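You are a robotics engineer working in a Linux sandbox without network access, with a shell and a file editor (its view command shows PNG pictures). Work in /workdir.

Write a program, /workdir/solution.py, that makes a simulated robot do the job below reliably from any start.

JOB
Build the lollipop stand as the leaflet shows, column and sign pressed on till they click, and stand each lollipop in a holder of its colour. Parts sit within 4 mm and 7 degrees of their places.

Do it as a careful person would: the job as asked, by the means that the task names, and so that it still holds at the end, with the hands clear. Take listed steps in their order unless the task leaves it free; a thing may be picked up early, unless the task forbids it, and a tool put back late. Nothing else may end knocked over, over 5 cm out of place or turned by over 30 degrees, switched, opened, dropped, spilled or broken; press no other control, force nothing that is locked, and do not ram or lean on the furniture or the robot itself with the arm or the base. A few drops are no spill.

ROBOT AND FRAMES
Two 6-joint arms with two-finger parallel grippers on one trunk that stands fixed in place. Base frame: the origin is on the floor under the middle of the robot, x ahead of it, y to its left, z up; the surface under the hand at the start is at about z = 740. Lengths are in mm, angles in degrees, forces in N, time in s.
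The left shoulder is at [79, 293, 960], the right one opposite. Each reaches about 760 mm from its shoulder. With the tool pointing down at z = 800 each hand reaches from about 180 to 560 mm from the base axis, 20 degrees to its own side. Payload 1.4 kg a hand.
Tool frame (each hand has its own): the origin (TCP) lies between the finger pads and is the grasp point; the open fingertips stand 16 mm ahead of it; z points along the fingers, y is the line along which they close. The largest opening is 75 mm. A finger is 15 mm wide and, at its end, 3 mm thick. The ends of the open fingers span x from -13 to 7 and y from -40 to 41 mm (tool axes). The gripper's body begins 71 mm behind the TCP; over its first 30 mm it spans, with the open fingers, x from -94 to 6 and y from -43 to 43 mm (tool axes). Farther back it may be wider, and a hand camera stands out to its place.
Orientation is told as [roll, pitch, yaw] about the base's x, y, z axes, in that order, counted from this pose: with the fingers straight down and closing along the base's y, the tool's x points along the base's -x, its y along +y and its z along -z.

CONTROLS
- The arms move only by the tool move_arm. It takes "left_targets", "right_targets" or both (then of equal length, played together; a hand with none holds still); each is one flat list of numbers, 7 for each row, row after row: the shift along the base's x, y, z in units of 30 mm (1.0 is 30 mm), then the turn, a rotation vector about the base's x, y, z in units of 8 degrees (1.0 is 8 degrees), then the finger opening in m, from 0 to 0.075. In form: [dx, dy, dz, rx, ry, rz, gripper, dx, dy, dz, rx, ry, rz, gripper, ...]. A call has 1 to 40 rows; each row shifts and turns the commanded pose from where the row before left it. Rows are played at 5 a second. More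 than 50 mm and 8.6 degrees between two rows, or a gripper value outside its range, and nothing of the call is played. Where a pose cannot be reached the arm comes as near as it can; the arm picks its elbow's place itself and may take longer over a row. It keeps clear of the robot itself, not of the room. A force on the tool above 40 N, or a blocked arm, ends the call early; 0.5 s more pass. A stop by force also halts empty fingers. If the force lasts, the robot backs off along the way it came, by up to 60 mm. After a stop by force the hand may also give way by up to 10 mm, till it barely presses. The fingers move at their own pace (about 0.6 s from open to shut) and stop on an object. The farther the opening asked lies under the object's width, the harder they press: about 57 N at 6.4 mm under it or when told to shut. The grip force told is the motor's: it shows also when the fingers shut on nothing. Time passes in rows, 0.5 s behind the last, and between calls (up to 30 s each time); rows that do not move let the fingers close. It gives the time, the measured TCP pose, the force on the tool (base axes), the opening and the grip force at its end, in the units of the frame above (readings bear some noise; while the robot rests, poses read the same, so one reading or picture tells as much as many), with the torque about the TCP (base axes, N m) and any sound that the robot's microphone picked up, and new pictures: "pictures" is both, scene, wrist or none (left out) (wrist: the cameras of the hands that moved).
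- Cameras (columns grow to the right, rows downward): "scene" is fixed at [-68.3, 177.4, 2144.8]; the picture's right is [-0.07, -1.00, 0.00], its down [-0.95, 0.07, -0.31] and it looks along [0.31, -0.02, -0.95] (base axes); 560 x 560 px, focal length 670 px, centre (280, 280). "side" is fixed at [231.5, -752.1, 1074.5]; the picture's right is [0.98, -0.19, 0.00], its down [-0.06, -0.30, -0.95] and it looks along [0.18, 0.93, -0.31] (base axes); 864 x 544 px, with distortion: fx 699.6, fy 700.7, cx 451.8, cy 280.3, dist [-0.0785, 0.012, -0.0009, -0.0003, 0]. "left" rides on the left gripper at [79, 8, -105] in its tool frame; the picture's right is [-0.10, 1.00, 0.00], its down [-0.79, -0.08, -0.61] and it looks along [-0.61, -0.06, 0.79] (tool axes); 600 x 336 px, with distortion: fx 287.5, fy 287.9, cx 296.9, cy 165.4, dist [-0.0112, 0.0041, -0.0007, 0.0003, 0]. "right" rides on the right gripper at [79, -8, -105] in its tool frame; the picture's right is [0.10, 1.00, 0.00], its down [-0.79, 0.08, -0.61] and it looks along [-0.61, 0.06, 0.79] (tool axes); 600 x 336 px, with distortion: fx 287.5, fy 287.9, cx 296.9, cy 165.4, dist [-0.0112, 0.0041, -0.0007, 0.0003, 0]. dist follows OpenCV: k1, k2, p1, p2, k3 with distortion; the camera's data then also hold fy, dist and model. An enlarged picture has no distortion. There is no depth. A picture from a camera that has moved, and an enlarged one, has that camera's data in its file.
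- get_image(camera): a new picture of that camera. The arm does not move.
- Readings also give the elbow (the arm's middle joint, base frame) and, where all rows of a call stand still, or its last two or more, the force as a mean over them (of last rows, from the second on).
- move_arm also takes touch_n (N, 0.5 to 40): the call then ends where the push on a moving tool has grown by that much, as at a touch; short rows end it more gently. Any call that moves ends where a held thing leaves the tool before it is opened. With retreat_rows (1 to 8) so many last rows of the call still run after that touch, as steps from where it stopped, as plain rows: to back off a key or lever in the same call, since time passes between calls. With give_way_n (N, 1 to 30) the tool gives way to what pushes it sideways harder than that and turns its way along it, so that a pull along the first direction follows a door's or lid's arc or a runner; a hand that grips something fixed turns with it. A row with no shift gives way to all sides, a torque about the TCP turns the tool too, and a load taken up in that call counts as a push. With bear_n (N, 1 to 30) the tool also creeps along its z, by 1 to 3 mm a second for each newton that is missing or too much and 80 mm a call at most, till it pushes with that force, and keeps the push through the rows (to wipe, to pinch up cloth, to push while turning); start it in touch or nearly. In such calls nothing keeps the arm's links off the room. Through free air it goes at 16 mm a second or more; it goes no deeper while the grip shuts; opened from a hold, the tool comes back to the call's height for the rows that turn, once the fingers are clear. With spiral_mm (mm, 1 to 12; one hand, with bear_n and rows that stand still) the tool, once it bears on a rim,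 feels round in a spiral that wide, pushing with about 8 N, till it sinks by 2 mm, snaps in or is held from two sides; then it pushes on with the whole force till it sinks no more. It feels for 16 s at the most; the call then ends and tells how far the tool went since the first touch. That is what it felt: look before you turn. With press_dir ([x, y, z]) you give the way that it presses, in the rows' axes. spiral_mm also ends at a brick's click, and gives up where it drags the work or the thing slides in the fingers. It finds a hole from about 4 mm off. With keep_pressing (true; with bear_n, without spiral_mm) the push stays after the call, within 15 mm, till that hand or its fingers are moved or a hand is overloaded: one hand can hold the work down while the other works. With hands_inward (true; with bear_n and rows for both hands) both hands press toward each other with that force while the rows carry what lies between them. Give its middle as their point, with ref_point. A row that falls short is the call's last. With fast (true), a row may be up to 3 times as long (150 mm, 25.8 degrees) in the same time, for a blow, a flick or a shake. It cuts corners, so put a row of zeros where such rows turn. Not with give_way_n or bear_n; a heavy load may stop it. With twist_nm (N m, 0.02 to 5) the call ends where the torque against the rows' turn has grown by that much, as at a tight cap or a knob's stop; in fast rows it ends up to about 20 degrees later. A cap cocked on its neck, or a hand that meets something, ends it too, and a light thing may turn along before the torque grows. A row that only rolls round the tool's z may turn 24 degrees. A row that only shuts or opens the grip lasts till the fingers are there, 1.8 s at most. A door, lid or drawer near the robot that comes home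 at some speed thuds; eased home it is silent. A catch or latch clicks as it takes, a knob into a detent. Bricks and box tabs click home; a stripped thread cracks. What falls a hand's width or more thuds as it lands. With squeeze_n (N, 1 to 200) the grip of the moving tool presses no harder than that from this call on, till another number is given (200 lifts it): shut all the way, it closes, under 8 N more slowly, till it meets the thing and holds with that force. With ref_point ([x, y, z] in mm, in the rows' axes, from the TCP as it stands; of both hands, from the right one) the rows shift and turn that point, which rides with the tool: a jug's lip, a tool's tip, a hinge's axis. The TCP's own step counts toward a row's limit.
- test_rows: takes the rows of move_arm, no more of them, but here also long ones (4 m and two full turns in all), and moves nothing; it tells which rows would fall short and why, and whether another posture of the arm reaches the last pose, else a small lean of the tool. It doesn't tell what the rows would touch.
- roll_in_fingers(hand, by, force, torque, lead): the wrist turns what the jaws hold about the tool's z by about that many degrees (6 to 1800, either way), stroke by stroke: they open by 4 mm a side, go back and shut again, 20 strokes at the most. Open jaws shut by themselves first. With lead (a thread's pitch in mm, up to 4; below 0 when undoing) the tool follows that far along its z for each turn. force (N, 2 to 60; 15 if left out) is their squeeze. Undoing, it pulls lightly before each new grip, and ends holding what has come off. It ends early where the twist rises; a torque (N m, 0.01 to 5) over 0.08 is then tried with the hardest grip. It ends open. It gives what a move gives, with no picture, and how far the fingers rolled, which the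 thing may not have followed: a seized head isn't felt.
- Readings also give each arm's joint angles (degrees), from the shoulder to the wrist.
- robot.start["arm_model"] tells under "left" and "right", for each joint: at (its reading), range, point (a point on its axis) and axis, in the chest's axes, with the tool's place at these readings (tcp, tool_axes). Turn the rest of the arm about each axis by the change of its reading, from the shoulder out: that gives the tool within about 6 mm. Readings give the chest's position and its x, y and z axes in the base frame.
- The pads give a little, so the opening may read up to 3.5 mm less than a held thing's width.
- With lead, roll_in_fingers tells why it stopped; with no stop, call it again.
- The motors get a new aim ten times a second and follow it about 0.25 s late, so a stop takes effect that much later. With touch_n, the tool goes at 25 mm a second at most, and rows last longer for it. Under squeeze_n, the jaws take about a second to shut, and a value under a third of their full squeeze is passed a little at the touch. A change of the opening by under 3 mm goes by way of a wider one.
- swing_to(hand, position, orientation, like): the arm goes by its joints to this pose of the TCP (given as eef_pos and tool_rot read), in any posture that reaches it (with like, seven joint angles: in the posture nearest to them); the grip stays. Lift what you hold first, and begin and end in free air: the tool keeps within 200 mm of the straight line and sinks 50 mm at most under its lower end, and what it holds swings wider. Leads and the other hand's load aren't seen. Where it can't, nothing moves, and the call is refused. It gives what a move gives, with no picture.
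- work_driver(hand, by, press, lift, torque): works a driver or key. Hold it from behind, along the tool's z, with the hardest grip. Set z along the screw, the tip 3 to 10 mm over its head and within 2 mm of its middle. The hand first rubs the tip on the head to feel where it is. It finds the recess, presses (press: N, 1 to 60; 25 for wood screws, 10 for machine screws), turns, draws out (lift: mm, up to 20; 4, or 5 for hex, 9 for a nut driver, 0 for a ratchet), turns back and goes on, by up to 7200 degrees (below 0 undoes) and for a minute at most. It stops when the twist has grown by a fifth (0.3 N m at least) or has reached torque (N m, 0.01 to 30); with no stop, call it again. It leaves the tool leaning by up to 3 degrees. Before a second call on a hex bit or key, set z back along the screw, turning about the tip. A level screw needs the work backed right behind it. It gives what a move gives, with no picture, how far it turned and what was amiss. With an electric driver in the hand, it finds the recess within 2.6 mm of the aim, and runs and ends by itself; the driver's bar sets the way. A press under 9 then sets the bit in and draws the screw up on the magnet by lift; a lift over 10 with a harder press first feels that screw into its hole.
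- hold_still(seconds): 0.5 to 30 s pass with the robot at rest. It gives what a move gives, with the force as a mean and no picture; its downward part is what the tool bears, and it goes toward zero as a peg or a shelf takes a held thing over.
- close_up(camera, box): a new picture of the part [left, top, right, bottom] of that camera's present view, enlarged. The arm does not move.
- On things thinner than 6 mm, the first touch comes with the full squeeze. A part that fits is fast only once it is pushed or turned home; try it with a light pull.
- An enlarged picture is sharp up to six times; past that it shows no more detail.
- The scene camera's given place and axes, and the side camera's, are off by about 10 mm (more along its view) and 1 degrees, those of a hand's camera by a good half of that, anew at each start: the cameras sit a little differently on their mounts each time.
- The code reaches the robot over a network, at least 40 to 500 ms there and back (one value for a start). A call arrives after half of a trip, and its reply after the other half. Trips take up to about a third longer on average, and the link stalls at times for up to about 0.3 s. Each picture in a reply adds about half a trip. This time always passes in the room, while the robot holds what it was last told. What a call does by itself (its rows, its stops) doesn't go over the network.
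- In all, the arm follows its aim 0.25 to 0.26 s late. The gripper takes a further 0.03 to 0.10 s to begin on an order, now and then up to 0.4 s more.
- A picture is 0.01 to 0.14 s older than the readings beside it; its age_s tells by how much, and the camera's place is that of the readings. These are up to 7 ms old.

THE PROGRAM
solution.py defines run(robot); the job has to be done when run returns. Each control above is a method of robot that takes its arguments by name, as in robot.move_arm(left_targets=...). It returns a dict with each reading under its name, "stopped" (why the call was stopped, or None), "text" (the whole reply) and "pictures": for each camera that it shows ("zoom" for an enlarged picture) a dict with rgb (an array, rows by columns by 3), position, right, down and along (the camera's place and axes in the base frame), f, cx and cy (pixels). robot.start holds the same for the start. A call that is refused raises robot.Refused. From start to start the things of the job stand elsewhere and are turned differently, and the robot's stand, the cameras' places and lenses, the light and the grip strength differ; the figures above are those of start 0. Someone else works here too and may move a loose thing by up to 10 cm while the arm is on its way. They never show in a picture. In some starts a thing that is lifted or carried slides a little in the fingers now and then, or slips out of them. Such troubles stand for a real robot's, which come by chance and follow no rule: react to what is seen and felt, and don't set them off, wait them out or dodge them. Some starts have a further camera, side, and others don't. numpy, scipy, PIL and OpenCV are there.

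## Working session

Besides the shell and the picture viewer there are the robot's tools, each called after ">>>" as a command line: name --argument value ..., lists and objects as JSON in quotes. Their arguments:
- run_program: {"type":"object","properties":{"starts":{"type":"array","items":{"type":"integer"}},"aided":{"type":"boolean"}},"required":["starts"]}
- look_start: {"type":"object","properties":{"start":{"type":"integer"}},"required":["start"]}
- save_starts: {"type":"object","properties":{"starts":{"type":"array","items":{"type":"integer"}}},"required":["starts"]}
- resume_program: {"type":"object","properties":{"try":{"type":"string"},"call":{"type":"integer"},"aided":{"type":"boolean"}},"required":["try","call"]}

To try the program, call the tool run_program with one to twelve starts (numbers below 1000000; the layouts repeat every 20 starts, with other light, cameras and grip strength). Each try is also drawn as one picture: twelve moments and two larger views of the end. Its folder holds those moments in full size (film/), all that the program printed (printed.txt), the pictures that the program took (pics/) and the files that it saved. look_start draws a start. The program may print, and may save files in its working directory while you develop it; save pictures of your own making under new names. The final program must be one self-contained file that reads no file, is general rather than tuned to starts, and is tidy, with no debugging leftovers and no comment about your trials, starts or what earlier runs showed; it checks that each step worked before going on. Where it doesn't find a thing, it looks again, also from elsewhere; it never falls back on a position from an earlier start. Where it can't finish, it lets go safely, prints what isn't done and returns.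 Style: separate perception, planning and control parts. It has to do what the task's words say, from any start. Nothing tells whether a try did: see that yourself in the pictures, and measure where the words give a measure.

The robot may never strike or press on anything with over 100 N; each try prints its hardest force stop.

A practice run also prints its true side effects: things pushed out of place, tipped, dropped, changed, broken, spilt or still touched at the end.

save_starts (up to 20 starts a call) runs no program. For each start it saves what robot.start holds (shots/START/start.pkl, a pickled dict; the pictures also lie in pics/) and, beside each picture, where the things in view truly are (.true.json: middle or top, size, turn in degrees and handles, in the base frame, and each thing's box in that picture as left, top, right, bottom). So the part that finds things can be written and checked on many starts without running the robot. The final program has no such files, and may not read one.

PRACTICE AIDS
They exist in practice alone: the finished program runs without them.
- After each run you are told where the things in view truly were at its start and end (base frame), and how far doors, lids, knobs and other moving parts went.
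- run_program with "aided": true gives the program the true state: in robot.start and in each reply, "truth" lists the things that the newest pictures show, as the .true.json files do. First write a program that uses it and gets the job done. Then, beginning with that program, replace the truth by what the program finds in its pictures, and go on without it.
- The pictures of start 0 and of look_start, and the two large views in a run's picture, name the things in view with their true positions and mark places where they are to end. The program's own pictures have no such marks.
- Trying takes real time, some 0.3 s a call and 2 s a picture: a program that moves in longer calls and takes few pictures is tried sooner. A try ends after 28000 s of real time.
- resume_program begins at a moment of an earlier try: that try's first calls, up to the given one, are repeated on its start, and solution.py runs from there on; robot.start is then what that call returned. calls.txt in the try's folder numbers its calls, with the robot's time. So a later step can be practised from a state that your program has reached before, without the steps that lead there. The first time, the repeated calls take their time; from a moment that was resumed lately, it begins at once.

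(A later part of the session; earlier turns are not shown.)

```bash
cd /workdir; cat dev/parts/25_calibration.py dev/parts/28_world.py
```

```text
# ---- Where the hands and their cameras truly are -------------------------------------

class Calibration:
    """A Kalman filter over the errors of both arms and the poses of the landmarks they have seen.

    An arm has joint offsets, joints that yield to gravity, a camera that sits a little off its
    place, and slack, which is new in each picture. The first state is the error of the table's height.
    A landmark rests on the table or on another landmark, with which it then moves.
    """

    OFFSETS, YIELDING, MOUNT, SLACK = (slice(6 * k, 6 * k + 6) for k in range(4))
    ARM_SPREAD = np.r_[2, 2, 2, 2, 2, 3, 0.01, 0.25, 0.25, 0.4, 0.4, 0.01,
                       4, 4, 10, 1, 1, 1, 0.12, 0.08, 0.08, 0.12, 0.12, 0.15]
    FIT_FLOOR = np.diag(np.square([0.15, 0.15, 0.15, 0.1, 0.1, 0.15]))

    def __init__(self, mounts):
        self.mounts = mounts
        self.state, self.covariance = np.zeros(1), np.array([[9.0]])
        self.blocks, self.anchors = {}, {}
        for side in SIDES:
            self._start_block(side, self.ARM_SPREAD)

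    def _start_block(self, name, spread):
        if name not in self.blocks:
            self.blocks[name] = len(self.state) + np.arange(len(spread))
            self.state = np.pad(self.state, (0, len(spread)))
            self.covariance = np.pad(self.covariance, (0, len(spread)))
        self._forget(self.blocks[name], spread)

    def _forget(self, indices, spread):
        self.state[indices] = self.covariance[indices] = self.covariance[:, indices] = 0
        self.covariance[indices, indices] = np.square(spread)

    @property
    def table(self):
        return TABLE_HEIGHT + self.state[0]

    def joint_errors(self, side, joints, state=None):
        errors = (self.state if state is None else state)[self.blocks[side]]
        sag = errors[self.YIELDING] * ARMS[side].gravity_torques(joints)
        return errors[self.OFFSETS] + errors[self.SLACK] + sag

    def read_joints(self, side, joints):
        """What the joints read when they truly stand at these angles."""
        return joints - self.joint_errors(side, joints - self.joint_errors(side, joints))

    def mount(self, side, state=None):
        """The hand camera's pose in the tool's axes."""
        return nudged(self.mounts[side], (self.state if state is None else state)[self.blocks[side]][self.MOUNT])

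    def camera(self, side, read, state=None):
        return ARMS[side].forward(read + self.joint_errors(side, read, state)) @ self.mount(side, state)

    def anchor(self, name, place, spread, support=None):
        """Begin to track a landmark, or begin anew; spread is along and about the base's axes."""
        self.anchors[name] = support, inverse(self.landmark(support)) @ place
        self._start_block(name, spread)

    def loosen(self, name, spread):
        self.covariance[self.blocks[name], self.blocks[name]] += np.square(spread)

    def landmark(self, name, state=None):
        """The pose of a landmark; without a name, how the table lies off its given height."""
        state = self.state if state is None else state
        if name is None:
            return shift(0, 0, state[0])
        (support, offset), change = self.anchors[name], state[self.blocks[name]]
        anchor = self.landmark(support, state) @ offset
        return pose(rotation(change[3:]) @ anchor[:3, :3], anchor[:3, 3] + change[:3])

    def _states_of(self, name):
        return [0] if name is None else [*self.blocks[name], *self._states_of(self.anchors[name][0])]

    def new_picture(self, side):
        self._forget(self.blocks[side][self.SLACK], self.ARM_SPREAD[self.SLACK])

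    def observe(self, side, read, name, seen, covariance):
        """Take in a landmark's pose in a hand camera's axes; False if it is at odds with the rest."""

        def miss(state):
            return difference(seen, inverse(self.camera(side, read, state)) @ self.landmark(name, state))

        state = self.state
        steps = np.eye(len(state)) * 0.01
        for _ in range(3):
            errors, slopes = miss(state), np.zeros((6, len(state)))
            for k in [*self.blocks[side], *self._states_of(name)]:
                slopes[:, k] = (miss(state + steps[k]) - errors) * 100
            innovation = slopes @ (state - self.state) - errors
            certainty = np.linalg.inv(slopes @ self.covariance @ slopes.T + covariance + self.FIT_FLOOR)
            gain = self.covariance @ slopes.T @ certainty
            state = self.state + gain @ innovation
        surprise = innovation @ certainty @ innovation
        trace_log("!observe", side, name, surprise, innovation)
        if surprise > 60:
            return False
        covariance = self.covariance - gain @ slopes @ self.covariance
        self.state, self.covariance = state, (covariance + covariance.T) / 2
        return True


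# ---- What is known of the table ------------------------------------------------------

class World:
    """The loose things, the obstacles, and the stand as far as it is built."""

    ROBOT = Thing("robot", np.eye(4), [box_solid((-85, 166), (-426, 426), (790, 854)),
                                       box_solid((-80, 80), (-80, 80), (826, 1600))])
    TABLE = [box_solid((100, 1100), (-1100, 1100), (-40, 0))]

    def __init__(self, calibration):
        self.calibration = calibration
        self.leaflet = Thing("leaflet", np.eye(4), [box_solid((620, 1000), (-400, 500), (700, 1000))])
        self.loose = []
        self.built = []
        self.filled = []
        self.doubted = []

    @property
    def table(self):
        return self.calibration.table

    def part(self, kind):
        return Thing(kind, self.calibration.landmark(kind))

    def seat(self, kind):
        """Where a part belongs; the same turned by quarter turns is as good."""
        support, height = SEATS[kind]
        return self.part(support).pose @ shift(0, 0, height)

    def add_part(self, kind):
        """Note that a part is on its seat; a tier has more play there than a part that clicks."""
        play = (0.4, 0.4, 0.3, 0.3, 0.3, 1.5) if kind in HOLDERS else (0.25, 0.25, 0.3, 0.3, 0.3, 0.8)
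        self.calibration.anchor(kind, self.seat(kind), play, SEATS[kind][0])
        self.built.append(kind)

    def free_holders(self, colour):
        return [(tier, k) for tier in HOLDERS for k, (shade, _) in enumerate(HOLDERS[tier])
                if shade == colour and (tier, k) not in self.filled]

    def remaining(self):
        """What is not yet in its place, in the order of the leaflet."""
        return [kind for kind in STEPS
                for _ in (self.free_holders(kind) if kind in LOLLIPOPS else {kind} - {*self.built})]

    def missing(self):
        """What is neither in its place nor known to lie on the table."""
        return Counter(self.remaining()) - Counter(thing.kind for thing in self.loose)

    def mouth(self, holder):
        """The middle of the rim of a holder (tier, number)."""
        tier, number = holder
        return apply(self.part(tier).pose, (*HOLDERS[tier][number][1], TIER_HEIGHT))

    def standing(self, holder):
        """The lollipop as it stands, or will stand, in a holder."""
        tier, number = holder
        colour, centre = HOLDERS[tier][number]
        return Thing(colour, self.part(tier).pose @ shift(*centre, TIER_HEIGHT - HOLDER_DEPTH + STICK_REACH), doubt=3.0)

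    def stand(self):
        return [self.part(kind) for kind in self.built] + [self.standing(holder) for holder in self.filled]

    def things(self, but=None):
        return self.stand() + [thing for thing in [*self.loose, self.leaflet] if thing is not but]

    def obstacles(self, but=None):
        return [self.ROBOT, Thing("table", shift(0, 0, self.table), self.TABLE), *self.things(but)]


class Eyes:
    """Takes pictures, and keeps the world and the calibration up to date with them.

    refuted holds the finds that a closer look did not bear out; one refuted twice is passed over.
    """

    REGION = ((120, 860), (-640, 760))
    ON_TABLE = (30, 30, 0.3, 0.15, 0.15, 30)
    SHOVED = (8, 8, 0, 0, 0, 6)

    def __init__(self, robot, world):
        self.robot, self.world, self.calibration = robot, world, world.calibration
        self.lenses = {side: Lens(robot.start["pictures"][side]) for side in SIDES}
        self.scene = self.base = None
        self.scene_pose = camera_pose(robot.start["pictures"]["scene"])
        self.pairs = {}
        self.refuted = []

    # The scene camera

    def _scene_view(self):
        wide = self.robot.get_image(camera="scene")["pictures"]["scene"]
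        view = View(wide, self.scene_pose)
        factor = int(np.clip(np.ceil(0.8 / view.scale(np.array([400, 50, TABLE_HEIGHT]))), 2, 3))
        xs, ys = (np.linspace(*span, 30) for span in self.REGION)
        pixels = view.pixels(np.array(list(itertools.product(xs, ys, [TABLE_HEIGHT]))))
        tile = view.lens.size // factor
        corners = np.unique(pixels[view.lens.shows(pixels)] // tile, axis=0).astype(int) * tile
        tiles = [self.robot.close_up(camera="scene", box=np.r_[corner, corner + tile].tolist())["pictures"]["zoom"]
                 for corner in corners]
        return View(mosaic(wide, tiles, factor), self.scene_pose)

    def survey(self):
        """Find the loose things anew from above; the arms have to be parked."""
        world = self.world
        self.scene = self._scene_view()
        world.loose = []
        if not world.built:
            base = find_base(self.scene, world.table, self.REGION)
            if base:
                self._take_base(base)
                base.pixel = self.scene.pixels(base.middle)
        self._review_holders(self.scene)
        self._take_things(self.scene, self.REGION)
        for thing in world.loose:
            thing.pixel = self.scene.pixels(thing.middle)

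    def _review_holders(self, view):
        """Put right which holders are taken, where a picture shows it plainly."""
        world = self.world
        for holder in [(tier, k) for tier in HOLDERS if tier in world.built for k in range(len(HOLDERS[tier]))]:
            lollipop = world.standing(holder)
            cover, spots = ball_cover(view, lollipop), lollipop.position + rings([(0, 15), (13, 8)], 6)
            hidden = any(thing.hides(spots, view.eye).any() for thing in world.stand())
            trace_log("!review", holder, holder in world.filled, cover, hidden)
            if holder in world.filled and not hidden and cover < 0.15:
                world.filled.remove(holder)
            elif holder in world.doubted and cover > 0.7:
                world.filled.append(holder)
        world.doubted = []

    def _take_base(self, base):
        self.calibration.anchor("base", base.pose, self.ON_TABLE)
        self.world.built.append("base")
        self.base = base
        self.world.leaflet = find_leaflet(self.scene, base)
        self.world.leaflet.pixel = self.scene.pixels(self.world.leaflet.middle)

    def _take_things(self, view, region):
        world = self.world
        for thing in find_things(view, world.table, region, list(world.missing()), world.things()):
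            known, refuted = (sum(other.kind == thing.kind and np.linalg.norm(other.middle - thing.middle) < 24
                                  for other in others) for others in (world.loose, self.refuted))
            if thing.kind in world.missing() and not known and refuted < 2:
                thing.doubt = 5.0 if len(self.pairs) > 1 else 25.0
                world.loose.append(thing)

    def scan(self, arm, region):
        """Look for the missing things with a hand camera."""
        view = self._hand_view(arm)
        base = not self.world.built and find_base(view, self.world.table, region)
        if base:
            self._take_base(base)
        self._take_things(view, region)

    def _align_scene(self):
        """Correct the scene camera, and all that it alone has seen, by the things that the hand cameras measured."""
        given = camera_pose(self.robot.start["pictures"]["scene"])
        for thing in [self.base, *self.world.loose]:
            if thing.sightings:
                thing.pose = self.calibration.landmark(thing.kind)
            if thing.sightings > 1 and thing in self.pairs:
                self.pairs[thing] = self.pairs[thing][0], thing.middle
        rays, points = (np.array(column) for column in zip(*self.pairs.values()))

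        def misses(change):
            seen = apply(inverse(nudged(given, change)), points)
            off = np.cross(seen, rays) / 2
            return np.r_[(off / (1 + (off ** 2).sum(axis=1, keepdims=True) / 9) ** 0.35).ravel(),
                         change / (12, 12, 20, 1.2, 1.2, 1.2)]

        self.scene.pose = self.scene_pose = nudged(given, least_squares(misses, np.zeros(6)).x)
        for thing in self.world.things():
            if thing.pixel is not None:
                thing.pose = shift(*self.scene.on_plane(thing.pixel, thing.middle[2]) - thing.middle) @ thing.pose
                thing.doubt = min(thing.doubt, 8.0 if len(self.pairs) < 4 else 5.0)

    def unchanged(self):
        """Whether the loose things that the scene camera can see still show their colours in their places."""
        view = View(self.robot.get_image(camera="scene")["pictures"]["scene"], self.scene_pose)
        for thing in self.world.loose:
            colour = {"large tier": "green", "small tier": "purple", "column": "yellow", "sign": "red"}
            solids = [s for s in thing.solids if s.colour == colour.get(thing.kind, thing.kind)]
            points = apply(thing.pose, [solid.centre for solid in solids])
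            hidden = np.any([other.hides(points, view.eye) for other in self.world.obstacles(thing)], axis=0)
            points = points[view.lens.shows(view.pixels(points)) & ~hidden]
            around = points[:, None] + rings([(0, 0), (5, 0), (9, 0)], 8)
            if len(points) and sample(view.mask(solids[0].colour), view.pixels(around)).max(axis=1).mean() < 0.4:
                trace_log("!changed", thing.kind, thing.position)
                return False
        return True

    # The hand cameras

    def _hand_view(self, arm, things=(), margin=10.0):
        """A picture from a hand's camera, enlarged so far that it still shows the things."""
        side, lens = arm.side, self.lenses[arm.side]
        self.calibration.new_picture(side)
        box = np.r_[0, 0, lens.size]
        if things:
            back = inverse(self.calibration.camera(side, arm.read_joints))
            points = np.vstack([apply(back @ thing.pose, solid.points) for thing in things for solid in thing.solids])
            pixels, border = lens.pixels(points), margin * lens.focal[0] / max(points[:, 2].mean(), 100)
            low, high = pixels.min(axis=0) - border, pixels.max(axis=0) + border
            size = np.clip((np.minimum(high, lens.size) - np.maximum(low, 0)) / lens.size, 0.3, 1).max() * lens.size
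            corner = np.clip((np.minimum(high, lens.size) + np.maximum(low, 0) - size) / 2, 0, lens.size - size)
            box = np.r_[corner, corner + size]
        if box[2] - box[0] > 0.9 * lens.size[0]:
            picture = self.robot.get_image(camera=side)["pictures"][side]
        else:
            picture = self.robot.close_up(camera=side, box=box.round().astype(int).tolist())["pictures"]["zoom"]
        arm.read_pose = camera_pose(picture) @ inverse(self.calibration.mounts[side])
        trace_log("ctx", side, self.calibration.camera(side, arm.read_joints), arm.pose, arm.gap, arm.load, [(t.kind, t.pose) for t in self.world.things() if t.kind != "leaflet"], self.world.table)
        return View(picture, self.calibration.camera(side, arm.read_joints))

    def _in_the_way(self, arm, kind=None, but=None):
        """All that may hide a thing from a hand's camera."""
        things = [thing for thing in self.world.things(but) if thing.kind != kind] + hand_things(arm.pose, arm.gap)
        return things + ([Thing(arm.load.kind, arm.pose @ arm.load.pose)] if arm.load else [])

    def _observe(self, arm, view, kind, fit):
        seen = nearest_turn(fit.pose, self.calibration.landmark(kind))
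        axes = np.kron(np.eye(2), seen[:3, :3].T @ fit.pose[:3, :3])
        taken = self.calibration.observe(arm.side, arm.read_joints, kind, inverse(view.pose) @ seen,
                                         axes @ fit.covariance @ axes.T)
        view.pose = self.calibration.camera(arm.side, arm.read_joints)
        return taken

    def _fit_on_table(self, arm, view, thing, search):
        kind, table = thing.kind, self.world.table
        region = [(v - search, v + search) for v in thing.middle[:2]]
        others = self._in_the_way(arm, "base" if kind == "base" else None, thing)
        found = []
        for height in (0, -18, 18) if search > 80 else (0,) if search > 20 else ():
            options = [find_base(view, table + height, region)] if kind == "base" else \
                find_things(view, table + height, region, [kind], self.world.stand())
            found += sorted(filter(None, options), key=lambda other: np.linalg.norm(other.middle - thing.middle))[:1]
        if kind not in LOLLIPOPS:
            reach = 8 if search > 80 or kind == "base" else 4
            fit = search_fit([thing, *found], view, (20, 20, 20, 5, 5, 20), reach, others)
            return fit, fit.support > {"base": 0.85, "sign": 0.65}.get(kind, 0.75)
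        guesses = found if search > 20 else [thing]
        fit = best_fit(guesses, view, (8, 8, 0.7, 0.3, 0.3, 4), 4, others) if guesses else Fit(thing.pose)
        fit.pose, band = band_fit(view, Thing(kind, fit.pose), unit(fit.pose[:3, 2] * (1, 1, 0)), 14)
        trace_log("!band", band)
        return fit, fit.support > 0.5 and band > 0.1

    def measure(self, arm, thing, search=60.0):
        """Measure a thing that rests on the table within search mm of where it is thought to be."""
        kind, table = thing.kind, self.world.table
        view = self._hand_view(arm, [thing], search * 0.7)
        trace_log("guess", thing, search)
        fit, good = self._fit_on_table(arm, view, thing, search)
        trace_log("!measure", kind, fit.support, fit.count, fit.pose[:3, 3] - thing.position)
        trace_log("fit", Thing(kind, fit.pose), view.pose)
        if not good or fit.count < 25:
            return False
        seen = Thing(kind, fit.pose)
        place = resting_pose(kind, seen.middle, heading_of(seen), table, is_lying(seen))
        if kind not in LOLLIPOPS:
            if thing.sightings and self._observe(arm, view, kind, fit):
                thing.sightings += 1
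            else:
                self.pairs.pop(thing, None)
                self.calibration.anchor(kind, place, self.ON_TABLE)
                thing.sightings = int(self._observe(arm, view, kind, fit))
            place = self.calibration.landmark(kind) if thing.sightings else seen.pose
        pixel, thing.pixel, thing.pose, thing.doubt = thing.pixel, None, place, 0.0
        if pixel is not None:
            self.pairs[thing] = self.scene.lens.ray(pixel), thing.middle
        if self.pairs:
            self._align_scene()
        return True

    def check_stand(self, arm, kinds, view=None):
        """Refine the calibration on built parts; returns those that were seen to be in their places."""
        view = view or self._hand_view(arm, [self.world.part(kind) for kind in kinds])
        seen = []
        for kind in kinds:
            part, others = self.world.part(kind), self._in_the_way(arm, kind)
            fit = fit_pose(part, view, (5, 5, 5, 2, 2, 4), 4, others)
            if fit.support < 0.6 and kind in HOLDERS and not seen:
                wider = search_fit([part], view, (20, 20, 5, 2, 2, 15), 8, others)
                fit = wider if wider.support > 0.75 and wider.count > 60 else fit
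            trace_log("!stand", kind, fit.support, fit.count)
            trace_log("fit", Thing(kind, fit.pose), view.pose)
            taken = fit.support > 0.5 and fit.count > 40 and self._observe(arm, view, kind, fit)
            if not (taken or seen) and fit.support > 0.75 and fit.count > 60:
                self.calibration.loosen("base", self.SHOVED)
                taken = self._observe(arm, view, kind, fit)
            seen += [kind] * bool(taken)
        return seen

    def check_load(self, arm, landmarks=(), spread=8.0):
        """Measure how a thing sits in the fingers, and the arm's pose by parts of the stand; False if it can't."""
        load = arm.load
        shown = [Thing(load.kind, arm.pose @ load.pose), *(self.world.part(kind) for kind in landmarks)]
        view = self._hand_view(arm, shown, 10 + spread)
        tool, fingers = arm.pose, hand_things(arm.pose, arm.gap)
        if load.kind in LOLLIPOPS:
            place, good = held_lollipop_fit(view, tool, load, spread)
        else:
            guess = Thing(load.kind, tool @ load.pose)
            fit = fit_pose(guess, view, (3, 3, 3, 3, 3, 3), 4, fingers)
            if fit.support < 0.7:
                slid = [Thing(load.kind, tool @ turn("y", a) @ shift(x, 0, z) @ load.pose)
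                        for a in (0, 7, -7, 15, -15) for x, z in ((0, 0), (5, 3), (-5, 3))]
                fit = best_fit(slid, view, (6, 6, 6, 5, 5, 5), 5, fingers)
            place, good = fit.pose, fit.support > 0.5
            trace_log("!held", fit.support, fit.count, difference(tool @ load.pose, place))
        trace_log("fit", Thing(load.kind, place), view.pose)
        if good:
            load.pose = inverse(tool) @ place
        self.check_stand(arm, landmarks, view)
        return good

    def in_holder(self, arm, holder):
        """Whether the held lollipop's stick goes into the holder, as far as that can be seen."""
        tier = self.world.part(holder[0])
        view = self._hand_view(arm, [tier])
        self.check_stand(arm, [tier.kind], view)
        mouth = self.world.mouth(holder)
        around = rings([(7, 1), (9.5, -6)], 24)
        shown = mouth + around[(around[:, 2] > 0) | (around[:, :2] @ (view.eye - mouth)[:2] > 0)]
        return any(thing.hides(shown, view.eye).any() for thing in self.world.stand()) \
            or stick_in_holder(view, mouth, arm.load.kind)

    def stands(self, arm, holder):
        """Whether a lollipop stands in its holder."""
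        lollipop = self.world.standing(holder)
        view = self._hand_view(arm, [lollipop], 15)
        trace_log("!stands", ball_cover(view, lollipop))
        trace_log("fit", lollipop, view.pose)
        return ball_cover(view, lollipop) > 0.4
```

```bash
cd /workdir; cat dev/parts/30_planning.py
```

```text
# ======================================================================================
# Planning
# ======================================================================================

# ---- Keeping clear -------------------------------------------------------------------

def chain(start, end, radius):
    """Spheres (x, y, z, radius) in a row."""
    count = int(np.linalg.norm(np.subtract(end, start)) / max(radius, 5)) + 2
    return np.c_[np.linspace(start, end, count), np.full(count, radius)]


def finger_spheres():
    rows = []
    for z in (14.5, 10, 5, -1, -8, -16, -25, -35, -46):
        radius = finger_thickness(z) / 2
        back = np.interp(z, [-46, -26, 16], [-92, -48, -5]) + 1.2 * radius
        rows.append(chain((back, radius, z), (6.5 - radius, radius, z), 1.5 * radius) * (1, 1, 1, 1 / 1.5))
    return np.vstack(rows)


def load_spheres(kind):
    if kind in LOLLIPOPS:
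        return np.vstack([(0, 0, 0, WRAPPER_RADIUS), chain((0, 0, -15), (0, 0, 3 - STICK_REACH), 3)])
    if kind in HOLDERS:
        rim = rings([(SOLIDS[kind][0].points[:, 0].max() * share - 10, 12) for share in (1, 0.6)], 24)
        return np.c_[rim, np.full(len(rim), 12)]
    edges = [chain((x, y, 6), (x, y, 84 if kind == "column" else 19), 7) for x in (-11, 11) for y in (-11, 11)]
    top = [chain((0, 0, 100), (0, 0, 120), 15)] if kind == "column" else \
        [chain((0, 0, 30), (0, 0, 80), 9), [(0, 0, 104, 27)]]
    return np.vstack(edges + top)


FINGER_SPHERES = finger_spheres()
HAND_SPHERES = np.vstack([*(chain((-80, y, -73), (-7, y, -73), 19) for y in (-29, -10, 10, 29)),
                          chain((-44, 0, -100), (-44, 0, -190), 37),
                          chain((-10, 0, -122), (70, 0, -122), 11)])
LINK_SPHERES = {1: chain((0, 0, 110), (0, 0, 264), 55),
                2: chain((0, 0, 0), (245, 0, 60), 52),
                3: np.vstack([chain((0, 0, 0), (74, 0, 0), 45), chain((74, 0, 30), (74, 0, 70), 42)])}


class Body:
    """Spheres that cover an arm, its hand at some opening, and its load (a Thing in the tool's axes)."""

    def __init__(self, side, opening, load=None):
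        self.side, self.kinematics = side, ARMS[side]
        finger = FINGER_SPHERES + (0, opening / 2, 0, 0)
        hand = [HAND_SPHERES, finger, finger * (1, -1, 1, 1), [(88, 8 * self.kinematics.outward, -116, 23)]]
        if load:
            spheres = load_spheres(load.kind)
            hand.append(np.c_[apply(load.pose, spheres[:, :3]), spheres[:, 3]])
        self.spheres = {**LINK_SPHERES, 6: np.vstack(hand)}
        self.radii = np.concatenate([spheres[:, 3] for spheres in self.spheres.values()])

    def centres(self, postures):
        frames = self.kinematics.frames(postures)
        return np.concatenate([apply(frames[k], spheres[:, :3]) for k, spheres in self.spheres.items()], axis=-2)


class Space:
    """The room that a body has among obstacles and, if given as (body, posture), the other arm.

    GUARDED is what the robot itself keeps its forearms and hands out of, going by its read angles.
    """

    WIDE = 30.0
    GUARDED = Thing("robot", np.eye(4), [box_solid((-90, 178), (-452, 452), (780, 855)),
                                         *(box_solid((5, 115), (y - 55, y + 55), (855, 1010)) for y in (-300, 300))])

    def __init__(self, calibration, body, obstacles, other=None):
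        self.calibration, self.body, self.obstacles = calibration, body, obstacles
        self.other = other and (other[0].centres(other[1]), other[0].radii)

    def _gaps(self, thing, centres, radii):
        gaps = thing.distance(centres.reshape(-1, 3), np.tile(radii, len(centres)), self.WIDE + thing.doubt)
        return gaps.reshape(len(centres), -1).min(axis=1) - thing.doubt

    def clearance(self, postures):
        postures, upper_arm = np.atleast_2d(postures), len(LINK_SPHERES[1])
        centres, radii = self.body.centres(postures), self.body.radii
        read = self.body.centres(postures - self.calibration.joint_errors(self.body.side, postures))
        gaps = [self._gaps(thing, centres, radii) for thing in self.obstacles]
        gaps.append(self._gaps(self.GUARDED, read[:, upper_arm:], radii[upper_arm:]))
        if self.other:
            apart = (cdist(centres.reshape(-1, 3), self.other[0]) - self.other[1]).min(axis=1)
            gaps.append((apart.reshape(len(centres), -1) - radii).min(axis=1))
        return np.min(gaps, axis=0)

    def clearance_at(self, tool, lifts=(0,)):
        """The least clearance at a tool pose lifted by each of some heights."""
        return self.clearance(self.body.kinematics.solve(np.array([shift(0, 0, h) @ tool for h in lifts]))[0]).min()


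def detours(kinematics, start, goal, thorough):
    """Postures through which a way from start to goal may lead."""
    ends = kinematics.forward(np.array([start, goal]))
    moves = [UP * height for height in (35, 80, 150)]
    if thorough:
        moves += [*rings([(60, 5)], 8), (120, 0, 20), (120, 0, 100)]
    vias = [shift(*move) @ end for end in ends for move in moves] + [end @ shift(0, 0, -60) for end in ends]
    for yaw in np.linspace(start[0], goal[0], 3):
        vias += [tool_pose(kinematics.root + apply(turn("z", yaw), (out, 0, up)), yaw, tilt)
                 for out, up, tilt in ((260, 30, 0), (200, 110, 20), (330, 190, 45))]
    postures, room = kinematics.solve(np.array(vias))
    scatter = np.random.default_rng(0).normal(size=(40 * thorough, 6)) * (25, 20, 20, 25, 25, 25)
    scattered = np.linspace(start, goal, len(scatter)) + scatter - (0, 15, 0, 0, 0, 0)
    return np.vstack([postures[room > 2], np.clip(scattered, kinematics.LOW + (0, 50, 20, 5, 5, 5), kinematics.HIGH - 5)])


def shortest_path(nodes, passable):
    """The nodes of the shortest path from the first to the second, or None; steps are tested only as needed."""
    lengths, checked = cdist(nodes, nodes) + 15, set()
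    for _ in range(700):
        costs, before = dijkstra(lengths, indices=0, return_predecessors=True)
        if np.isinf(costs[1]):
            break
        path = [1]
        while path[0] != 0:
            path.insert(0, before[path[0]])
        for a, b in sorted(set(zip(path, path[1:])) - checked, key=min):
            if not passable(nodes[a], nodes[b]):
                lengths[a, b] = lengths[b, a] = 0
                break
            checked.add((a, b))
        else:
            return list(nodes[path[1:]])
    return None


def route(space, start, goal):
    """Waypoints (joint angles) of a short way to the goal that keeps well clear of everything."""
    kinematics = space.body.kinematics
    ends = kinematics.forward(np.array([start, goal]))[:, :3, 3]
    end_gaps = space.clearance(np.array([start, goal]))
    for thorough, growth, margin in ((False, 0.2, 25), (True, 0.2, 25), (True, 0.06, 12)):

        def passable(a, b):
            postures = np.linspace(a, b, int(np.abs((b - a) * (1, 1, 1, 0.6, 0.5, 0.3)).max() / 1.2) + 3)
            away = np.linalg.norm(kinematics.forward(postures)[:, None, :3, 3] - ends, axis=2)
            needed = np.minimum((end_gaps - 2 + growth * np.maximum(away - 15, 0)).min(axis=1), margin)
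            return all((space.clearance(postures[k::4]) >= needed[k::4]).all() for k in (2, 0, 1, 3)[:len(needed)])

        path = shortest_path(np.vstack([start, goal, detours(kinematics, start, goal, thorough)]), passable)
        if path:
            return path
    raise Setback("there is no clear way for the arm")


def strain(side, tools, lift=0.0):
    """How awkward tool poses are, also when lifted that far: infinite if out of reach."""
    joints, room = ARMS[side].solve(tools)
    if lift:
        room = np.minimum(room, ARMS[side].solve(shift(0, 0, lift) @ tools)[1])
    return np.where(room > 2, 6 / np.maximum(room, 2) + (joints[..., 4] / 60) ** 2, np.inf)


def cheapest(costs, extra, tries=80):
    """(total, index) of the candidate whose cost plus extra(*index) is least; extra is dear to compute."""
    best = np.inf, None
    for flat in np.argsort(costs, axis=None)[:tries]:
        index = np.unravel_index(flat, costs.shape)
        if costs[index] >= best[0]:
            break
        best = min(best, (costs[index] + extra(*index), index), key=lambda option: option[0])
    return best


def crowding(clearance, wanted=2.5):
    """The cost of having less clearance than wanted."""
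    return np.inf if clearance < wanted - 4 else max(wanted - clearance, 0) ** 2 / 2


# ---- Grasps --------------------------------------------------------------------------

PUSH_POINT = np.array([6.5 + STICK_RADIUS, 0.0, 1.0])
FINGER_PLAY = 20.0
HOVER = 11.0
Handling = namedtuple("Handling", "mass squeeze lift overlap")
HANDLING = {"large tier": Handling(0.18, 200, 30, POST_HEIGHT),
            "small tier": Handling(0.08, 200, 30, POST_HEIGHT),
            "column": Handling(0.05, 200, 35, POST_HEIGHT - TIER_HEIGHT),
            "sign": Handling(0.05, 200, 45, POST_HEIGHT - TIER_HEIGHT),
            **{colour: Handling(0.012, 20, 30, HOLDER_DEPTH) for colour in LOLLIPOPS}}
Grasps = namedtuple("Grasps", "tools widths costs serve")


def grasp(point, pad, azimuth, tilt, floor=-np.inf):
    """A tool pose with its pad point at that point, raised if the fingertips would be under floor."""
    tool = tool_pose(point, azimuth, tilt) @ shift(*np.negative(pad))
    lowest = apply(tool, [(6.5, 0, 16), (-5, 0, 16)])[:, 2].min()
    return shift(0, 0, max(floor - lowest, 0)) @ tool


def grasps_of(kind):
    """Tool poses in a thing's axes, its width there, their costs, and which serve to put it in its place."""
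    if kind in LOLLIPOPS:
        lying = resting_pose(kind, (0, 0), 0, 0)
        options = [(inverse(lying) @ grasp(lying[:3, 3], BALL_SEAT, azimuth, tilt, 3.0), 2 * BALL_RADIUS,
                    ((tilt - 5) / 25) ** 2 + abs(wrapped(azimuth, 180)) / 30, azimuth == 0)
                   for azimuth in (0, 25, -25, 45, -45, 180, 155, -155, 135, -135) for tilt in range(-35, 46, 5)]
    elif kind in HOLDERS:
        options = [(grasp((0, 0, 15), (0, 0, 9), azimuth, tilt, TIER_DISC + 3), 34, ((tilt - 15) / 18) ** 2, True)
                   for azimuth in range(0, 360, 90) for tilt in range(-20, 51, 5)]
        options += [(grasp((*centre, 15), (0, 0, 9), bearing(centre) + azimuth, tilt, TIER_DISC + 3), 15,
                     ((tilt - 15) / 25) ** 2 + np.hypot(*centre) / 8, False)
                    for _, centre in HOLDERS[kind] for azimuth in range(0, 360, 30) for tilt in range(-15, 46, 15)]
    else:
        height, pad, width, step = (76, (-2, 0, 7), 34, 90) if kind == "column" else (101, (-3, 0, 4), 46, 15)
        options = [(grasp((0, 0, height), pad, azimuth, tilt), width, ((tilt - 15) / 22) ** 2, tilt <= 50)
                   for azimuth in range(0, 360, step) for tilt in range(-20, 111, 5)]
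    return Grasps(*(np.array(column) for column in zip(*options)))


GRASPS = {kind: grasps_of(kind) for kind in HANDLING}


def pusher_poses(side, tools, ball, angle, back=0.0):
    """Where the other hand's shut fingers lie against a stick at that angle in this side's hand."""
    way = ARMS[side].outward
    across = pose([[-1, 0, 0], [0, 0, way], [0, way, 0]], (0, -way * back, 0))
    level = turn("y", min(95 - angle, 0))
    return tools @ shift(*ball) @ turn("y", angle) @ shift(0, 0, 62) @ level @ across @ shift(*-PUSH_POINT)


def other_side(side):
    return SIDES[side == "left"]


def parking_posture(side):
    kinematics = ARMS[side]
    place = kinematics.root + (-15, 185 * kinematics.outward, 55)
    return kinematics.solve(tool_pose(place, 95 * kinematics.outward))[0]


# ---- Choosing arms, grasps and places ------------------------------------------------

CAMERA_FIELD = np.array([0.95, 0.52])
Choice = namedtuple("Choice", "cost side tool angle width direct", defaults=(np.inf, None, None, None, None, True))


class Planner:
    """Chooses how to look at things, take them, and bring them to their places."""

    RELAY = 8.0
    STICK_ANGLES = np.array([15, 20, 25, 30, 33, 36, 39])

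    def __init__(self, world):
        self.world = world
        self.attempt = 0

    def _varied(self, costs):
        """Costs with an arbitrary extra once a step has failed, so that it is not repeated in just the same way."""
        return costs + np.random.default_rng(self.attempt).random(costs.shape) * min(self.attempt, 3)

    def space(self, side, opening, load=None, but=None):
        return Space(self.world.calibration, Body(side, opening, load), self.world.obstacles(but))

    def _hidden(self, side, tool, points, but=None):
        eye = (tool @ self.world.calibration.mount(side))[:3, 3]
        return np.any([thing.hides(np.atleast_2d(points), eye) for thing in self.world.things(but)], axis=0).mean()

    def viewpoint(self, side, point, opening, distance=220, near=None, unlike=(), but=None, marks=None):
        """A tool pose whose camera looks at a point: like the posture near, or unlike other postures.

        marks are points that should not be hidden.
        """
        kinematics, space = ARMS[side], self.space(side, opening)
        toward = bearing(point - kinematics.root)
        sight = apply(turn("y", -25), UP)
        eye = self.world.calibration.mount(side)[:3, 3]
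        options = list(itertools.product(range(-75, 76, 15), range(-30, 61, 10), (1, 1.25, 1.6)))
        tools = np.array([tool_pose(point, toward + azimuth, tilt) @ shift(*-(eye + sight * distance * far))
                          for azimuth, tilt, far in options])
        postures = kinematics.solve(tools)[0]
        costs = strain(side, tools) + [3 * (far - 1) + (max(tilt, 0) / 22) ** 2 for _, tilt, far in options]
        if near is not None:
            costs += np.linalg.norm(postures - near, axis=1) / 30
        if len(unlike):
            costs += np.maximum(70 - cdist(postures, unlike).min(axis=1), 0) / 10
        cost, index = cheapest(self._varied(costs), lambda k: crowding(space.clearance(postures[k])[0] / 4, 7) + (
            0 if marks is None else 8 * self._hidden(side, tools[k], marks, but)), 200)
        return Choice(cost, side, tools[index]) if index else Choice()

    def spotting(self, side, tool, opening, load, kinds):
        """A pose near a tool pose from which the camera sees those parts of the stand past the load."""
        marks = [apply(self.world.part(kind).pose, np.vstack([solid.top for solid in SOLIDS[kind]])) for kind in kinds]
        moves = np.vstack([rings([(radius, height) for radius in (40, 80, 120, 160)], 12) for height in (10, 40, 80)])
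        tools = np.array([shift(*move) @ tool for move in moves])
        cameras = tools @ self.world.calibration.mount(side)
        space = self.space(side, opening, load)

        def extra(k):
            others = [Thing(load.kind, tools[k] @ load.pose), *hand_things(tools[k], opening), *self.world.stand()]
            unseen = 0.0
            for kind, points in zip(kinds, marks):
                local = apply(inverse(cameras[k]), points)
                hidden = (np.abs(local[:, :2]) > local[:, 2:] * CAMERA_FIELD).any(axis=1)
                for other in (other for other in others if other.kind != kind):
                    hidden |= other.hides(points, cameras[k, :3, 3])
                unseen += hidden.mean() / len(kinds)
            return 8 * unseen + crowding(space.clearance_at(tools[k]) / 3, 5)

        _, index = cheapest(self._varied(strain(side, tools) + np.linalg.norm(moves, axis=1) / 80), extra, len(moves))
        return tools[index] if index else tool

    def _seating_costs(self, side, kind, grasps):
        """Tool poses and their costs, by grasp and quarter turn, that put a part on its seat."""
        tools = self.world.seat(kind) @ turn("z", np.arange(0, 360, 90)) @ grasps[:, None]
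        return tools, strain(side, tools, HANDLING[kind].overlap + HOVER + (0 if kind == "sign" else 14))

    def seating(self, side, kind, held, width):
        """The tool pose that puts a held part on its seat."""
        tools, costs = self._seating_costs(side, kind, inverse(held)[None])
        space = self.space(side, width + FINGER_PLAY)
        cost, index = cheapest(costs, lambda *k: crowding(space.clearance_at(tools[k], (0, HANDLING[kind].overlap))))
        return Choice(cost, side, tools[index]) if index else Choice()

    def way_in(self, side, tool, opening, load, length):
        """A pose from which a straight move of about that length leads to the tool pose, well clear."""
        space = self.space(side, opening, load)
        flats = (tool @ load.pose)[:3, :2].T if load else []
        ways = [UP * length, -tool[:3, 2] * length, UP * 85, *(k * 85 * flat for flat in flats for k in (1, -1))]
        lines = np.array([[shift(*way * share) @ tool for share in np.linspace(0, 1, 12)] for way in ways])
        costs = strain(side, lines).max(axis=1) / 4 + np.arange(len(ways)) / 10

        def extra(k):
            gaps = space.clearance(ARMS[side].solve(lines[k])[0])
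            return max(min(gaps[0], 6) - gaps.min(), 0) + max(12 - gaps[-1], 0) / 2

        _, index = cheapest(costs, extra)
        return lines[index][-1] if index else tool

    def insertion(self, side, holder, held=None, near=None):
        """The tool pose, like near if given, that stands a lollipop in a holder.

        Unless held (its pose in the tool's axes) is given, the stick's angle is chosen too.
        """
        helds = held_lollipop(BALL_SEAT, self.STICK_ANGLES) if held is None else held[None]
        angles, leans = np.array([stick_angle(each) for each in helds]), np.arange(-8, 9, 2)
        mouth = shift(*self.world.mouth(holder))
        places = mouth @ turn("z", np.arange(0, 360, 10))[:, None] @ turn("y", leans) \
            @ shift(0, 0, STICK_REACH - HOLDER_DEPTH)
        tools = places @ inverse(helds)[:, None, None]
        costs = strain(side, tools, HOLDER_DEPTH + (14 if held is None else 9)) + (leans / 2.5) ** 2
        costs += ((angles[:, None, None] - 20) / 16) ** 2
        if near is not None:
            costs += 4 * np.linalg.norm(tools[..., :3, :3] - near[:3, :3], axis=(-1, -2))
        space, rim = self.space(side, 38), apply(mouth, rings([(0, 0), (7, 0)], 4))

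        def extra(*k):
            cost = crowding(space.clearance_at(tools[k], (0, 15, 30)) / 2, 5)
            if np.isfinite(cost):
                cost += 5 * self._hidden(side, lifted(tools[k], 24), rim) + 2 * self._hidden(side, tools[k], rim)
            return cost

        cost, index = cheapest(self._varied(costs) if near is None else costs, extra, 300)
        return Choice(cost, side, tools[index], angles[index[0]]) if index else Choice()

    def _onward_costs(self, side, kind):
        """For each grasp, what it costs to put the thing in its place, as far as reach goes."""
        grasps = GRASPS[kind]
        costs = 0.0 if kind in LOLLIPOPS else self._seating_costs(side, kind, grasps.tools)[1].min(axis=1)
        return np.where(grasps.serve, costs, np.inf)

    def picking(self, side, thing, direct=True):
        """The best grasp of a thing; if direct, among those that serve to put it in its place."""
        grasps, lift = GRASPS[thing.kind], HANDLING[thing.kind].lift
        tools = thing.pose @ grasps.tools
        costs = grasps.costs + strain(side, tools, lift + 10)
        onward = self._onward_costs(side, thing.kind) if direct else 0 * costs.clip(0, 0)
        others = [Thing(t.kind, t.pose, t.solids, min(t.doubt, 2)) for t in self.world.obstacles(thing)]
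        others.append(Thing(thing.kind, thing.pose))
        spaces = {width: Space(self.world.calibration, Body(side, width + FINGER_PLAY), others)
                  for width in set(grasps.widths)}

        def extra(k):
            cost = crowding(spaces[grasps.widths[k]].clearance_at(tools[k], (0, lift / 2, lift)))
            if direct and thing.kind in PARTS and np.isfinite(cost):
                cost += self.seating(side, thing.kind, inverse(grasps.tools[k]), grasps.widths[k]).cost - onward[k]
            return cost

        cost, index = cheapest(self._varied(costs + onward), extra, 150)
        return Choice(cost, side, tools[index], width=grasps.widths[index], direct=direct) if index else Choice()

    def fetching(self, thing, onward):
        """The grasp with which to take a thing; onward is each side's cost for placing it from there.

        If no arm can both take and place it, it is taken to be set down elsewhere.
        """
        options = []
        for side in SIDES:
            direct, indirect = self.picking(side, thing), self.picking(side, thing, False)
            options += [direct._replace(cost=direct.cost + onward[side]),
                        indirect._replace(cost=indirect.cost + min(onward.values()) + self.RELAY)]
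        return min(options, key=lambda choice: choice.cost)

    def next_lollipop(self, colour):
        """Pair the loose lollipops of a colour with its free holders, and choose the pair to do next."""
        things, holders = [t for t in self.world.loose if t.kind == colour], self.world.free_holders(colour)
        inserting = np.array([[self.insertion(side, holder).cost for side in SIDES] for holder in holders])
        direct, indirect = (np.array([[self.picking(side, thing, way).cost for side in SIDES] for thing in things])
                            for way in (True, False))
        costs = np.minimum((direct[:, None] + inserting).min(axis=2),
                           indirect.min(axis=1)[:, None] + inserting.min(axis=1) + self.RELAY)
        pairs = zip(*linear_sum_assignment(np.minimum(costs, 1000)))
        i, k = max(pairs, key=lambda pair: (np.isfinite(costs[pair]), inserting[pair[1]].min()))
        return things[i], holders[k], dict(zip(SIDES, inserting[k]))

    def pivot_station(self, side, load, start, end):
        """A tool pose at which the other hand can push a held stick from one angle to the other."""
        helper, way, ball = other_side(side), ARMS[side].outward, load.position
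        options = list(itertools.product(range(260, 420, 40), range(-240, 241, 40), range(880, 1130, 40),
                                         (20, 35, 50, 65), (0, 15), (15, 30)))
        x, y, z, azimuth, tilt, lean = np.array(options, float).T
        tools = turn("z", -way * azimuth) @ turn("y", -tilt) @ TOOL_DOWN @ turn("x", way * lean)
        tools[:, :3, 3] = np.c_[x, y, z]
        stages = [(start, 55), (start, 0), (end + 14, 55), (end - 18, 0), ((start + end) / 2, 0)]
        pushers = np.stack([pusher_poses(side, tools, ball, *stage) for stage in stages], axis=1)
        costs = strain(side, tools) + strain(helper, pushers).max(axis=1) + (z - 880) / 100
        reachable = np.isfinite(costs)
        hands = np.concatenate([tools[reachable, None], pushers[reachable, 1::2]], axis=1)
        corners = apply(hands, [(0, 0, 0), (88, 0, -116), (-70, 0, -70), (-44, 0, -160)]).reshape(-1, 3)
        gaps = np.min([t.distance(corners, np.zeros(len(corners)), 70) for t in self.world.obstacles()], axis=0)
        costs[reachable] += (70 - gaps.reshape(len(hands), -1).min(axis=1)) / 8
        holding = self.space(side, 2 * BALL_RADIUS, Thing(load.kind, held_lollipop(ball, end)))
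        pushing = self.space(helper, 0)

        def extra(k):
            gap = min(holding.clearance_at(tools[k]), pushing.clearance(ARMS[helper].solve(pushers[k])[0]).min())
            return crowding(gap / 3, 9)

        cost, index = cheapest(self._varied(costs), extra, 400)
        return Choice(cost, side, tools[index]) if index else Choice()

    def resting_place(self, side, kind, width, grasps, onward):
        """Where to set a held thing down so that it can be taken on: (tool pose, pose of the thing).

        grasps: pairs of a resting pose at the origin and the tool's pose in the thing's axes.
        """
        base, lift = self.world.part("base").position, HANDLING[kind].lift
        spots = np.array(list(itertools.product(np.arange(max(base[0] - 190, 290), base[0] + 130, 30),
                                                np.arange(-480, 560, 30), [self.world.table])))
        lying = [t for t in self.world.things() if t.kind != "leaflet"]
        margin = {"large tier": 100, "small tier": 70}.get(kind, 45)
        spots = spots[np.min([t.distance(spots + (0, 0, 10), np.zeros(len(spots)), 200) for t in lying], 0) > margin]
        places = np.array([shift(*spot) for spot in spots])[:, None] @ turn("z", np.arange(0, 360, 30))
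        rests = np.stack([places @ rest for rest, _ in grasps], axis=2)
        tools = rests @ np.array([tool for _, tool in grasps])
        costs = strain(side, tools, lift + 10)
        reachable, after = np.isfinite(costs), np.full(costs.shape, 40.0)
        for taker in SIDES:
            serving = GRASPS[kind].costs + self._onward_costs(taker, kind) + onward[taker]
            best = np.argsort(serving)[:40]
            best = best[np.isfinite(serving[best])]
            if len(best):
                taking = strain(taker, rests[reachable][:, None] @ GRASPS[kind].tools[best], lift + 10)
                after[reachable] = np.minimum(after[reachable], (taking + serving[best]).min(axis=1))
        costs += after + np.linalg.norm(rests[..., :2, 3] - base[:2], axis=-1) / 300
        space = self.space(side, width + FINGER_PLAY)

        def extra(*k):
            thing, spheres = Thing(kind, rests[k]), load_spheres(kind)
            gap = min(other.distance(apply(thing.pose, spheres[:, :3]), spheres[:, 3], 30).min()
                      for other in self.world.things())
            cost = crowding(gap / 4, 7) + crowding(space.clearance_at(shift(0, 0, 8) @ tools[k], (0, 30)) / 2, 5)
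            if np.isfinite(cost):
                cost += min(40, *(self.picking(taker, thing).cost + onward[taker] for taker in SIDES)) - after[k]
            return cost

        _, index = cheapest(self._varied(costs), extra, 120)
        if not index:
            raise Setback(f"there is no free place to set the {kind} down")
        return tools[index], rests[index]
```

```bash
cd /workdir; cat dev/parts/40_control.py; cat dev/rec.py
```

```text
# ======================================================================================
# Control
# ======================================================================================

def told_pose(reading, side):
    turned = Rotation.from_euler("xyz", reading[f"{side}_tool_rot"], degrees=True).as_matrix()
    return pose(turned @ TOOL_DOWN[:3, :3], reading[f"{side}_eef_pos"])


def paced(kinematics, start, end, stride):
    """Postures, one for each row, that ease from start to end at stride mm a row or less."""
    tools = kinematics.forward(np.linspace(start, end, 9))
    travel = np.linalg.norm(np.diff(tools[:, :3, 3], axis=0), axis=1).max() * 8
    turning = np.linalg.norm(rotation_vector(tools[1:, :3, :3] @ inverse(tools)[:-1, :3, :3]), axis=1).max() * 8
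    count = int(max(travel / stride, turning / 7.5, np.abs(end - start).max() / 9.0)) + 3
    speeds = np.minimum(np.minimum(np.arange(count), np.arange(count)[::-1]) + 1, 3)
    return start + (np.cumsum(speeds) / speeds.sum())[:, None] * (end - start)


class Arm:
    """Moves one arm to true poses, making up for its calibration and its soft joints.

    FRICTION is how many degrees a joint trails its command; STIFFNESS is in N m per radian.
    """

    FRICTION = np.array([0.23, 0.67, 0.45, 0.31, 0.38, 0.27])
    STIFFNESS = np.array([80, 80, 80, 10, 10, 10.0])

    def __init__(self, robot, side, calibration):
        self.robot, self.side, self.calibration = robot, side, calibration
        self.kinematics = ARMS[side]
        self.reading = robot.start
        self.command = self.read_pose = told_pose(robot.start, side)
        self.command_known = True
        self.opening = 75.0
        self.load = self.width = self.partner = None
        self.sounds = []

    def _note(self, reading):
        for arm in (self, self.partner):
            arm.reading, arm.read_pose = reading, told_pose(reading, arm.side)
        self.sounds += reading.get("heard", "").replace(",", " ").split()

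    @property
    def read_joints(self):
        return self.kinematics.solve(self.read_pose)[0]

    @property
    def joints(self):
        read = self.read_joints
        return read + self.calibration.joint_errors(self.side, read)

    @property
    def pose(self):
        return self.kinematics.forward(self.joints)

    @property
    def gap(self):
        return self.reading[f"{self.side}_opening"]

    @property
    def body(self):
        return Body(self.side, self.gap, self.load)

    def _sag(self, postures):
        """How many degrees the load's weight bends each joint."""
        masses = [(5, apply(self.kinematics.TOOL, self.load.middle), HANDLING[self.load.kind].mass)] if self.load else []
        return np.degrees(self.kinematics.gravity_torques(postures, masses) / self.STIFFNESS)

    def _leads(self):
        """How far each joint's command is ahead of it, apart from what bears the load."""
        return self.kinematics.solve(self.command)[0] + self._sag(self.read_joints) - self.read_joints

    def _play(self, commands, **options):
        """Send commanded poses as rows."""
        rows = []
        for command in commands:
            step = np.r_[(command[:3, 3] - self.command[:3, 3]) / 30,
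                         rotation_vector(command[:3, :3] @ self.command[:3, :3].T) / 8]
            count = int(max(np.linalg.norm(step[:3]) / 1.6, np.linalg.norm(step[3:]) / 1.06)) + 1
            rows += [[*(step / count).tolist(), self.opening / 1000]] * count
            self.command = command
        for first in range(0, len(rows), 40):
            self._note(self.robot.move_arm(**{f"{self.side}_targets": sum(rows[first:first + 40], [])}, **options))
            stopped = self.reading["stopped"]
            if stopped:
                self.command, self.command_known = self.read_pose, False
                raise Setback(f"the {self.side} arm {stopped}")

    def _command_joints(self, postures):
        """Send read joint angles as rows; beyond a joint's range the robot would lose part of a row."""
        self._play(self.kinematics.forward(np.clip(postures, self.kinematics.LOW + 0.3, self.kinematics.HIGH - 0.3)))

    def _reset_command(self):
        """A stop leaves the commanded pose unknown; in free air it can be set anew."""
        place = {"position": self.reading[f"{self.side}_eef_pos"], "orientation": self.reading[f"{self.side}_tool_rot"]}
        self.command, self.command_known = told_pose(self.reading, self.side), True
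        self._note(self.robot.swing_to(hand=self.side, like=self.reading[f"{self.side}_joint angles"], **place))

    def _track(self, postures):
        """Go through postures, with each joint's command ahead by what its friction takes."""
        before, leads = self.read_joints, np.clip(self._leads(), -self.FRICTION, self.FRICTION)
        commands = []
        for goal in self.calibration.read_joints(self.side, np.asarray(postures)):
            leads = np.clip(leads + 8 * (goal - before), -self.FRICTION, self.FRICTION)
            commands.append(goal + leads)
            before = goal
        self._command_joints(commands - self._sag(np.array(commands)))

    def follow(self, waypoints):
        """Go through waypoints (joint angles), slowing down at each."""
        points, stride = [self.joints, *waypoints], 30 if self.load else 42
        self._track(np.vstack([paced(self.kinematics, a, b, stride) for a, b in zip(points, points[1:])]))
        if not self.command_known or np.abs(self._leads()).max() > 1.8:
            trace_log("!reset", self._leads())
            self._reset_command()
            self._track(paced(self.kinematics, self.joints, points[-1], 10))

    def sweep(self, poses):
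        """Go through tool poses, one in each row."""
        postures, room = self.kinematics.solve(np.asarray(poses))
        if room.min() < -1.5:
            raise Setback(f"a pose is out of the {self.side} arm's reach")
        self._track(postures)

    def slide(self, goal, stride=10.0):
        """Go straight to a tool pose."""
        start = self.pose
        change = difference(start, goal)
        count = int(max(np.linalg.norm(change[:3]) / stride, np.linalg.norm(change[3:]) / 5)) + 1
        self.sweep([nudged(start, change * share) for share in np.arange(1, count + 1) / count])

    def miss(self, goal, point=(0, 0, 0)):
        """How far a point of the tool is from where it would be at the goal."""
        return apply(self.pose, point) - apply(goal, point)

    def _levers(self, point):
        """How far a point of the tool moves, in mm per radian of each joint; and the joints' axes."""
        axes, pivots = self.kinematics.joint_lines(self.joints)
        return np.cross(axes, apply(self.pose, point) - pivots), axes

    def _nudge(self, goal, point):
        """A small step that brings a point of the tool to its place, with the joints that stick least."""
        levers, axes = self._levers(point)
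        slopes = np.vstack([np.radians(levers.T) / 0.3, axes.T / 0.4, np.diag(8 * self.FRICTION)])
        wanted = np.r_[-self.miss(goal, point) / 0.3, rotation_vector(goal[:3, :3] @ self.pose[:3, :3].T) / 0.4]
        step = np.linalg.lstsq(slopes, np.pad(wanted, (0, 6)), rcond=None)[0]
        slack = np.maximum(self.FRICTION - np.sign(step) * self._leads(), 0)
        step = 0.8 * step + 0.7 * slack * np.clip(step / 0.08, -1, 1)
        self._command_joints([self.kinematics.solve(self.command)[0] + step])

    def settle(self, goal, tolerance, point=(0, 0, 0)):
        """Go to a pose and correct till a point of the tool is within tolerance of its place."""
        misses = []
        if np.linalg.norm(self.miss(goal, point)) > 5 or np.linalg.norm(difference(self.pose, goal)[3:]) > 1.5:
            self.slide(goal, 6)
        for tries in range(16):
            miss = np.linalg.norm(self.miss(goal, point) * (1, 1, 0.7))
            misses.append(miss)
            if miss < tolerance + 0.25 * max(tries - 6, 0):
                trace_log("!settle", np.array(misses))
                return
            if miss > 12 or np.abs(self._leads()).max() > 2.5:
                break
            self._nudge(goal, point)
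        trace_log("!settle", np.array(misses), self._leads())
        raise Setback(f"the {self.side} arm does not get to its pose")

    def press(self, force, point):
        """Push straight down at a point of the tool, which has to be in touch; 0 takes all load off.

        A stop only ends the push.
        """
        torques = self._levers(point)[0] @ (-force * UP) / 1000
        start = self.kinematics.solve(self.command)[0]
        end = self.read_joints + np.degrees(torques / self.STIFFNESS)
        count = int(np.abs(end - start).max() / 2) + 1
        with suppress(Setback):
            self._command_joints(np.linspace(start, end, count + 1)[1:])

    def clicked(self):
        """Whether a part was heard to click home, and not to come off again since."""
        return [sound for sound in self.sounds if sound in ("snap", "click", "pop")][-1:] in (["snap"], ["click"])

    def set_fingers(self, opening, squeeze=None):
        if squeeze or opening != self.opening:
            self.opening = opening
            self._play([self.command], **({"squeeze_n": squeeze} if squeeze else {}))

    def holds(self):
        return self.opening == 0 and abs(self.gap - self.width + 0.8) < 3.5


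# ---- dev only ----
import pickle as _pk, time as _tm, traceback as _tb
np.set_printoptions(precision=2, suppress=True, linewidth=220)
_TRACE = []
def trace_log(tag, *a):
    a = tuple((x.kind, x.pose.copy()) if isinstance(x, Thing) else str(x) if isinstance(x, Exception) else x for x in a)
    _TRACE.append((tag, len(_REC.log) if _REC else 0, a))
    if tag.startswith('!'): print(len(_REC.log) if _REC else 0, tag[1:], *[np.round(x, 2) if isinstance(x, (float, np.ndarray)) else x for x in a], file=_OUT or __import__('sys').stdout, flush=True)
_OUT = None
_REC = None
def _pack(r):
    r = dict(r)
    if r.get('pictures'):
        r['pictures'] = {k: {**p, 'rgb': cv2.imencode('.png', p['rgb'])[1]} for k, p in r['pictures'].items()}
    return r
class Recorder:
    def __init__(s, robot):
        global _REC, _OUT; _REC = s; _OUT = open('trace.txt', 'w')
        s.robot = robot; s.start = robot.start; s.Refused = robot.Refused; s.log = []; s.first = _pack(robot.start)
    def __getattr__(s, name):
        def call(**kw):
            try: r = getattr(s.robot, name)(**kw)
            except s.Refused as e:
                s.log.append((name, kw, {'refused': str(e)})); raise
            s.log.append((name, kw, _pack(r))); return r
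        return call
    def save(s):
        _pk.dump(dict(start=s.first, log=s.log, trace=_TRACE), open('log.pkl', 'wb'))
```

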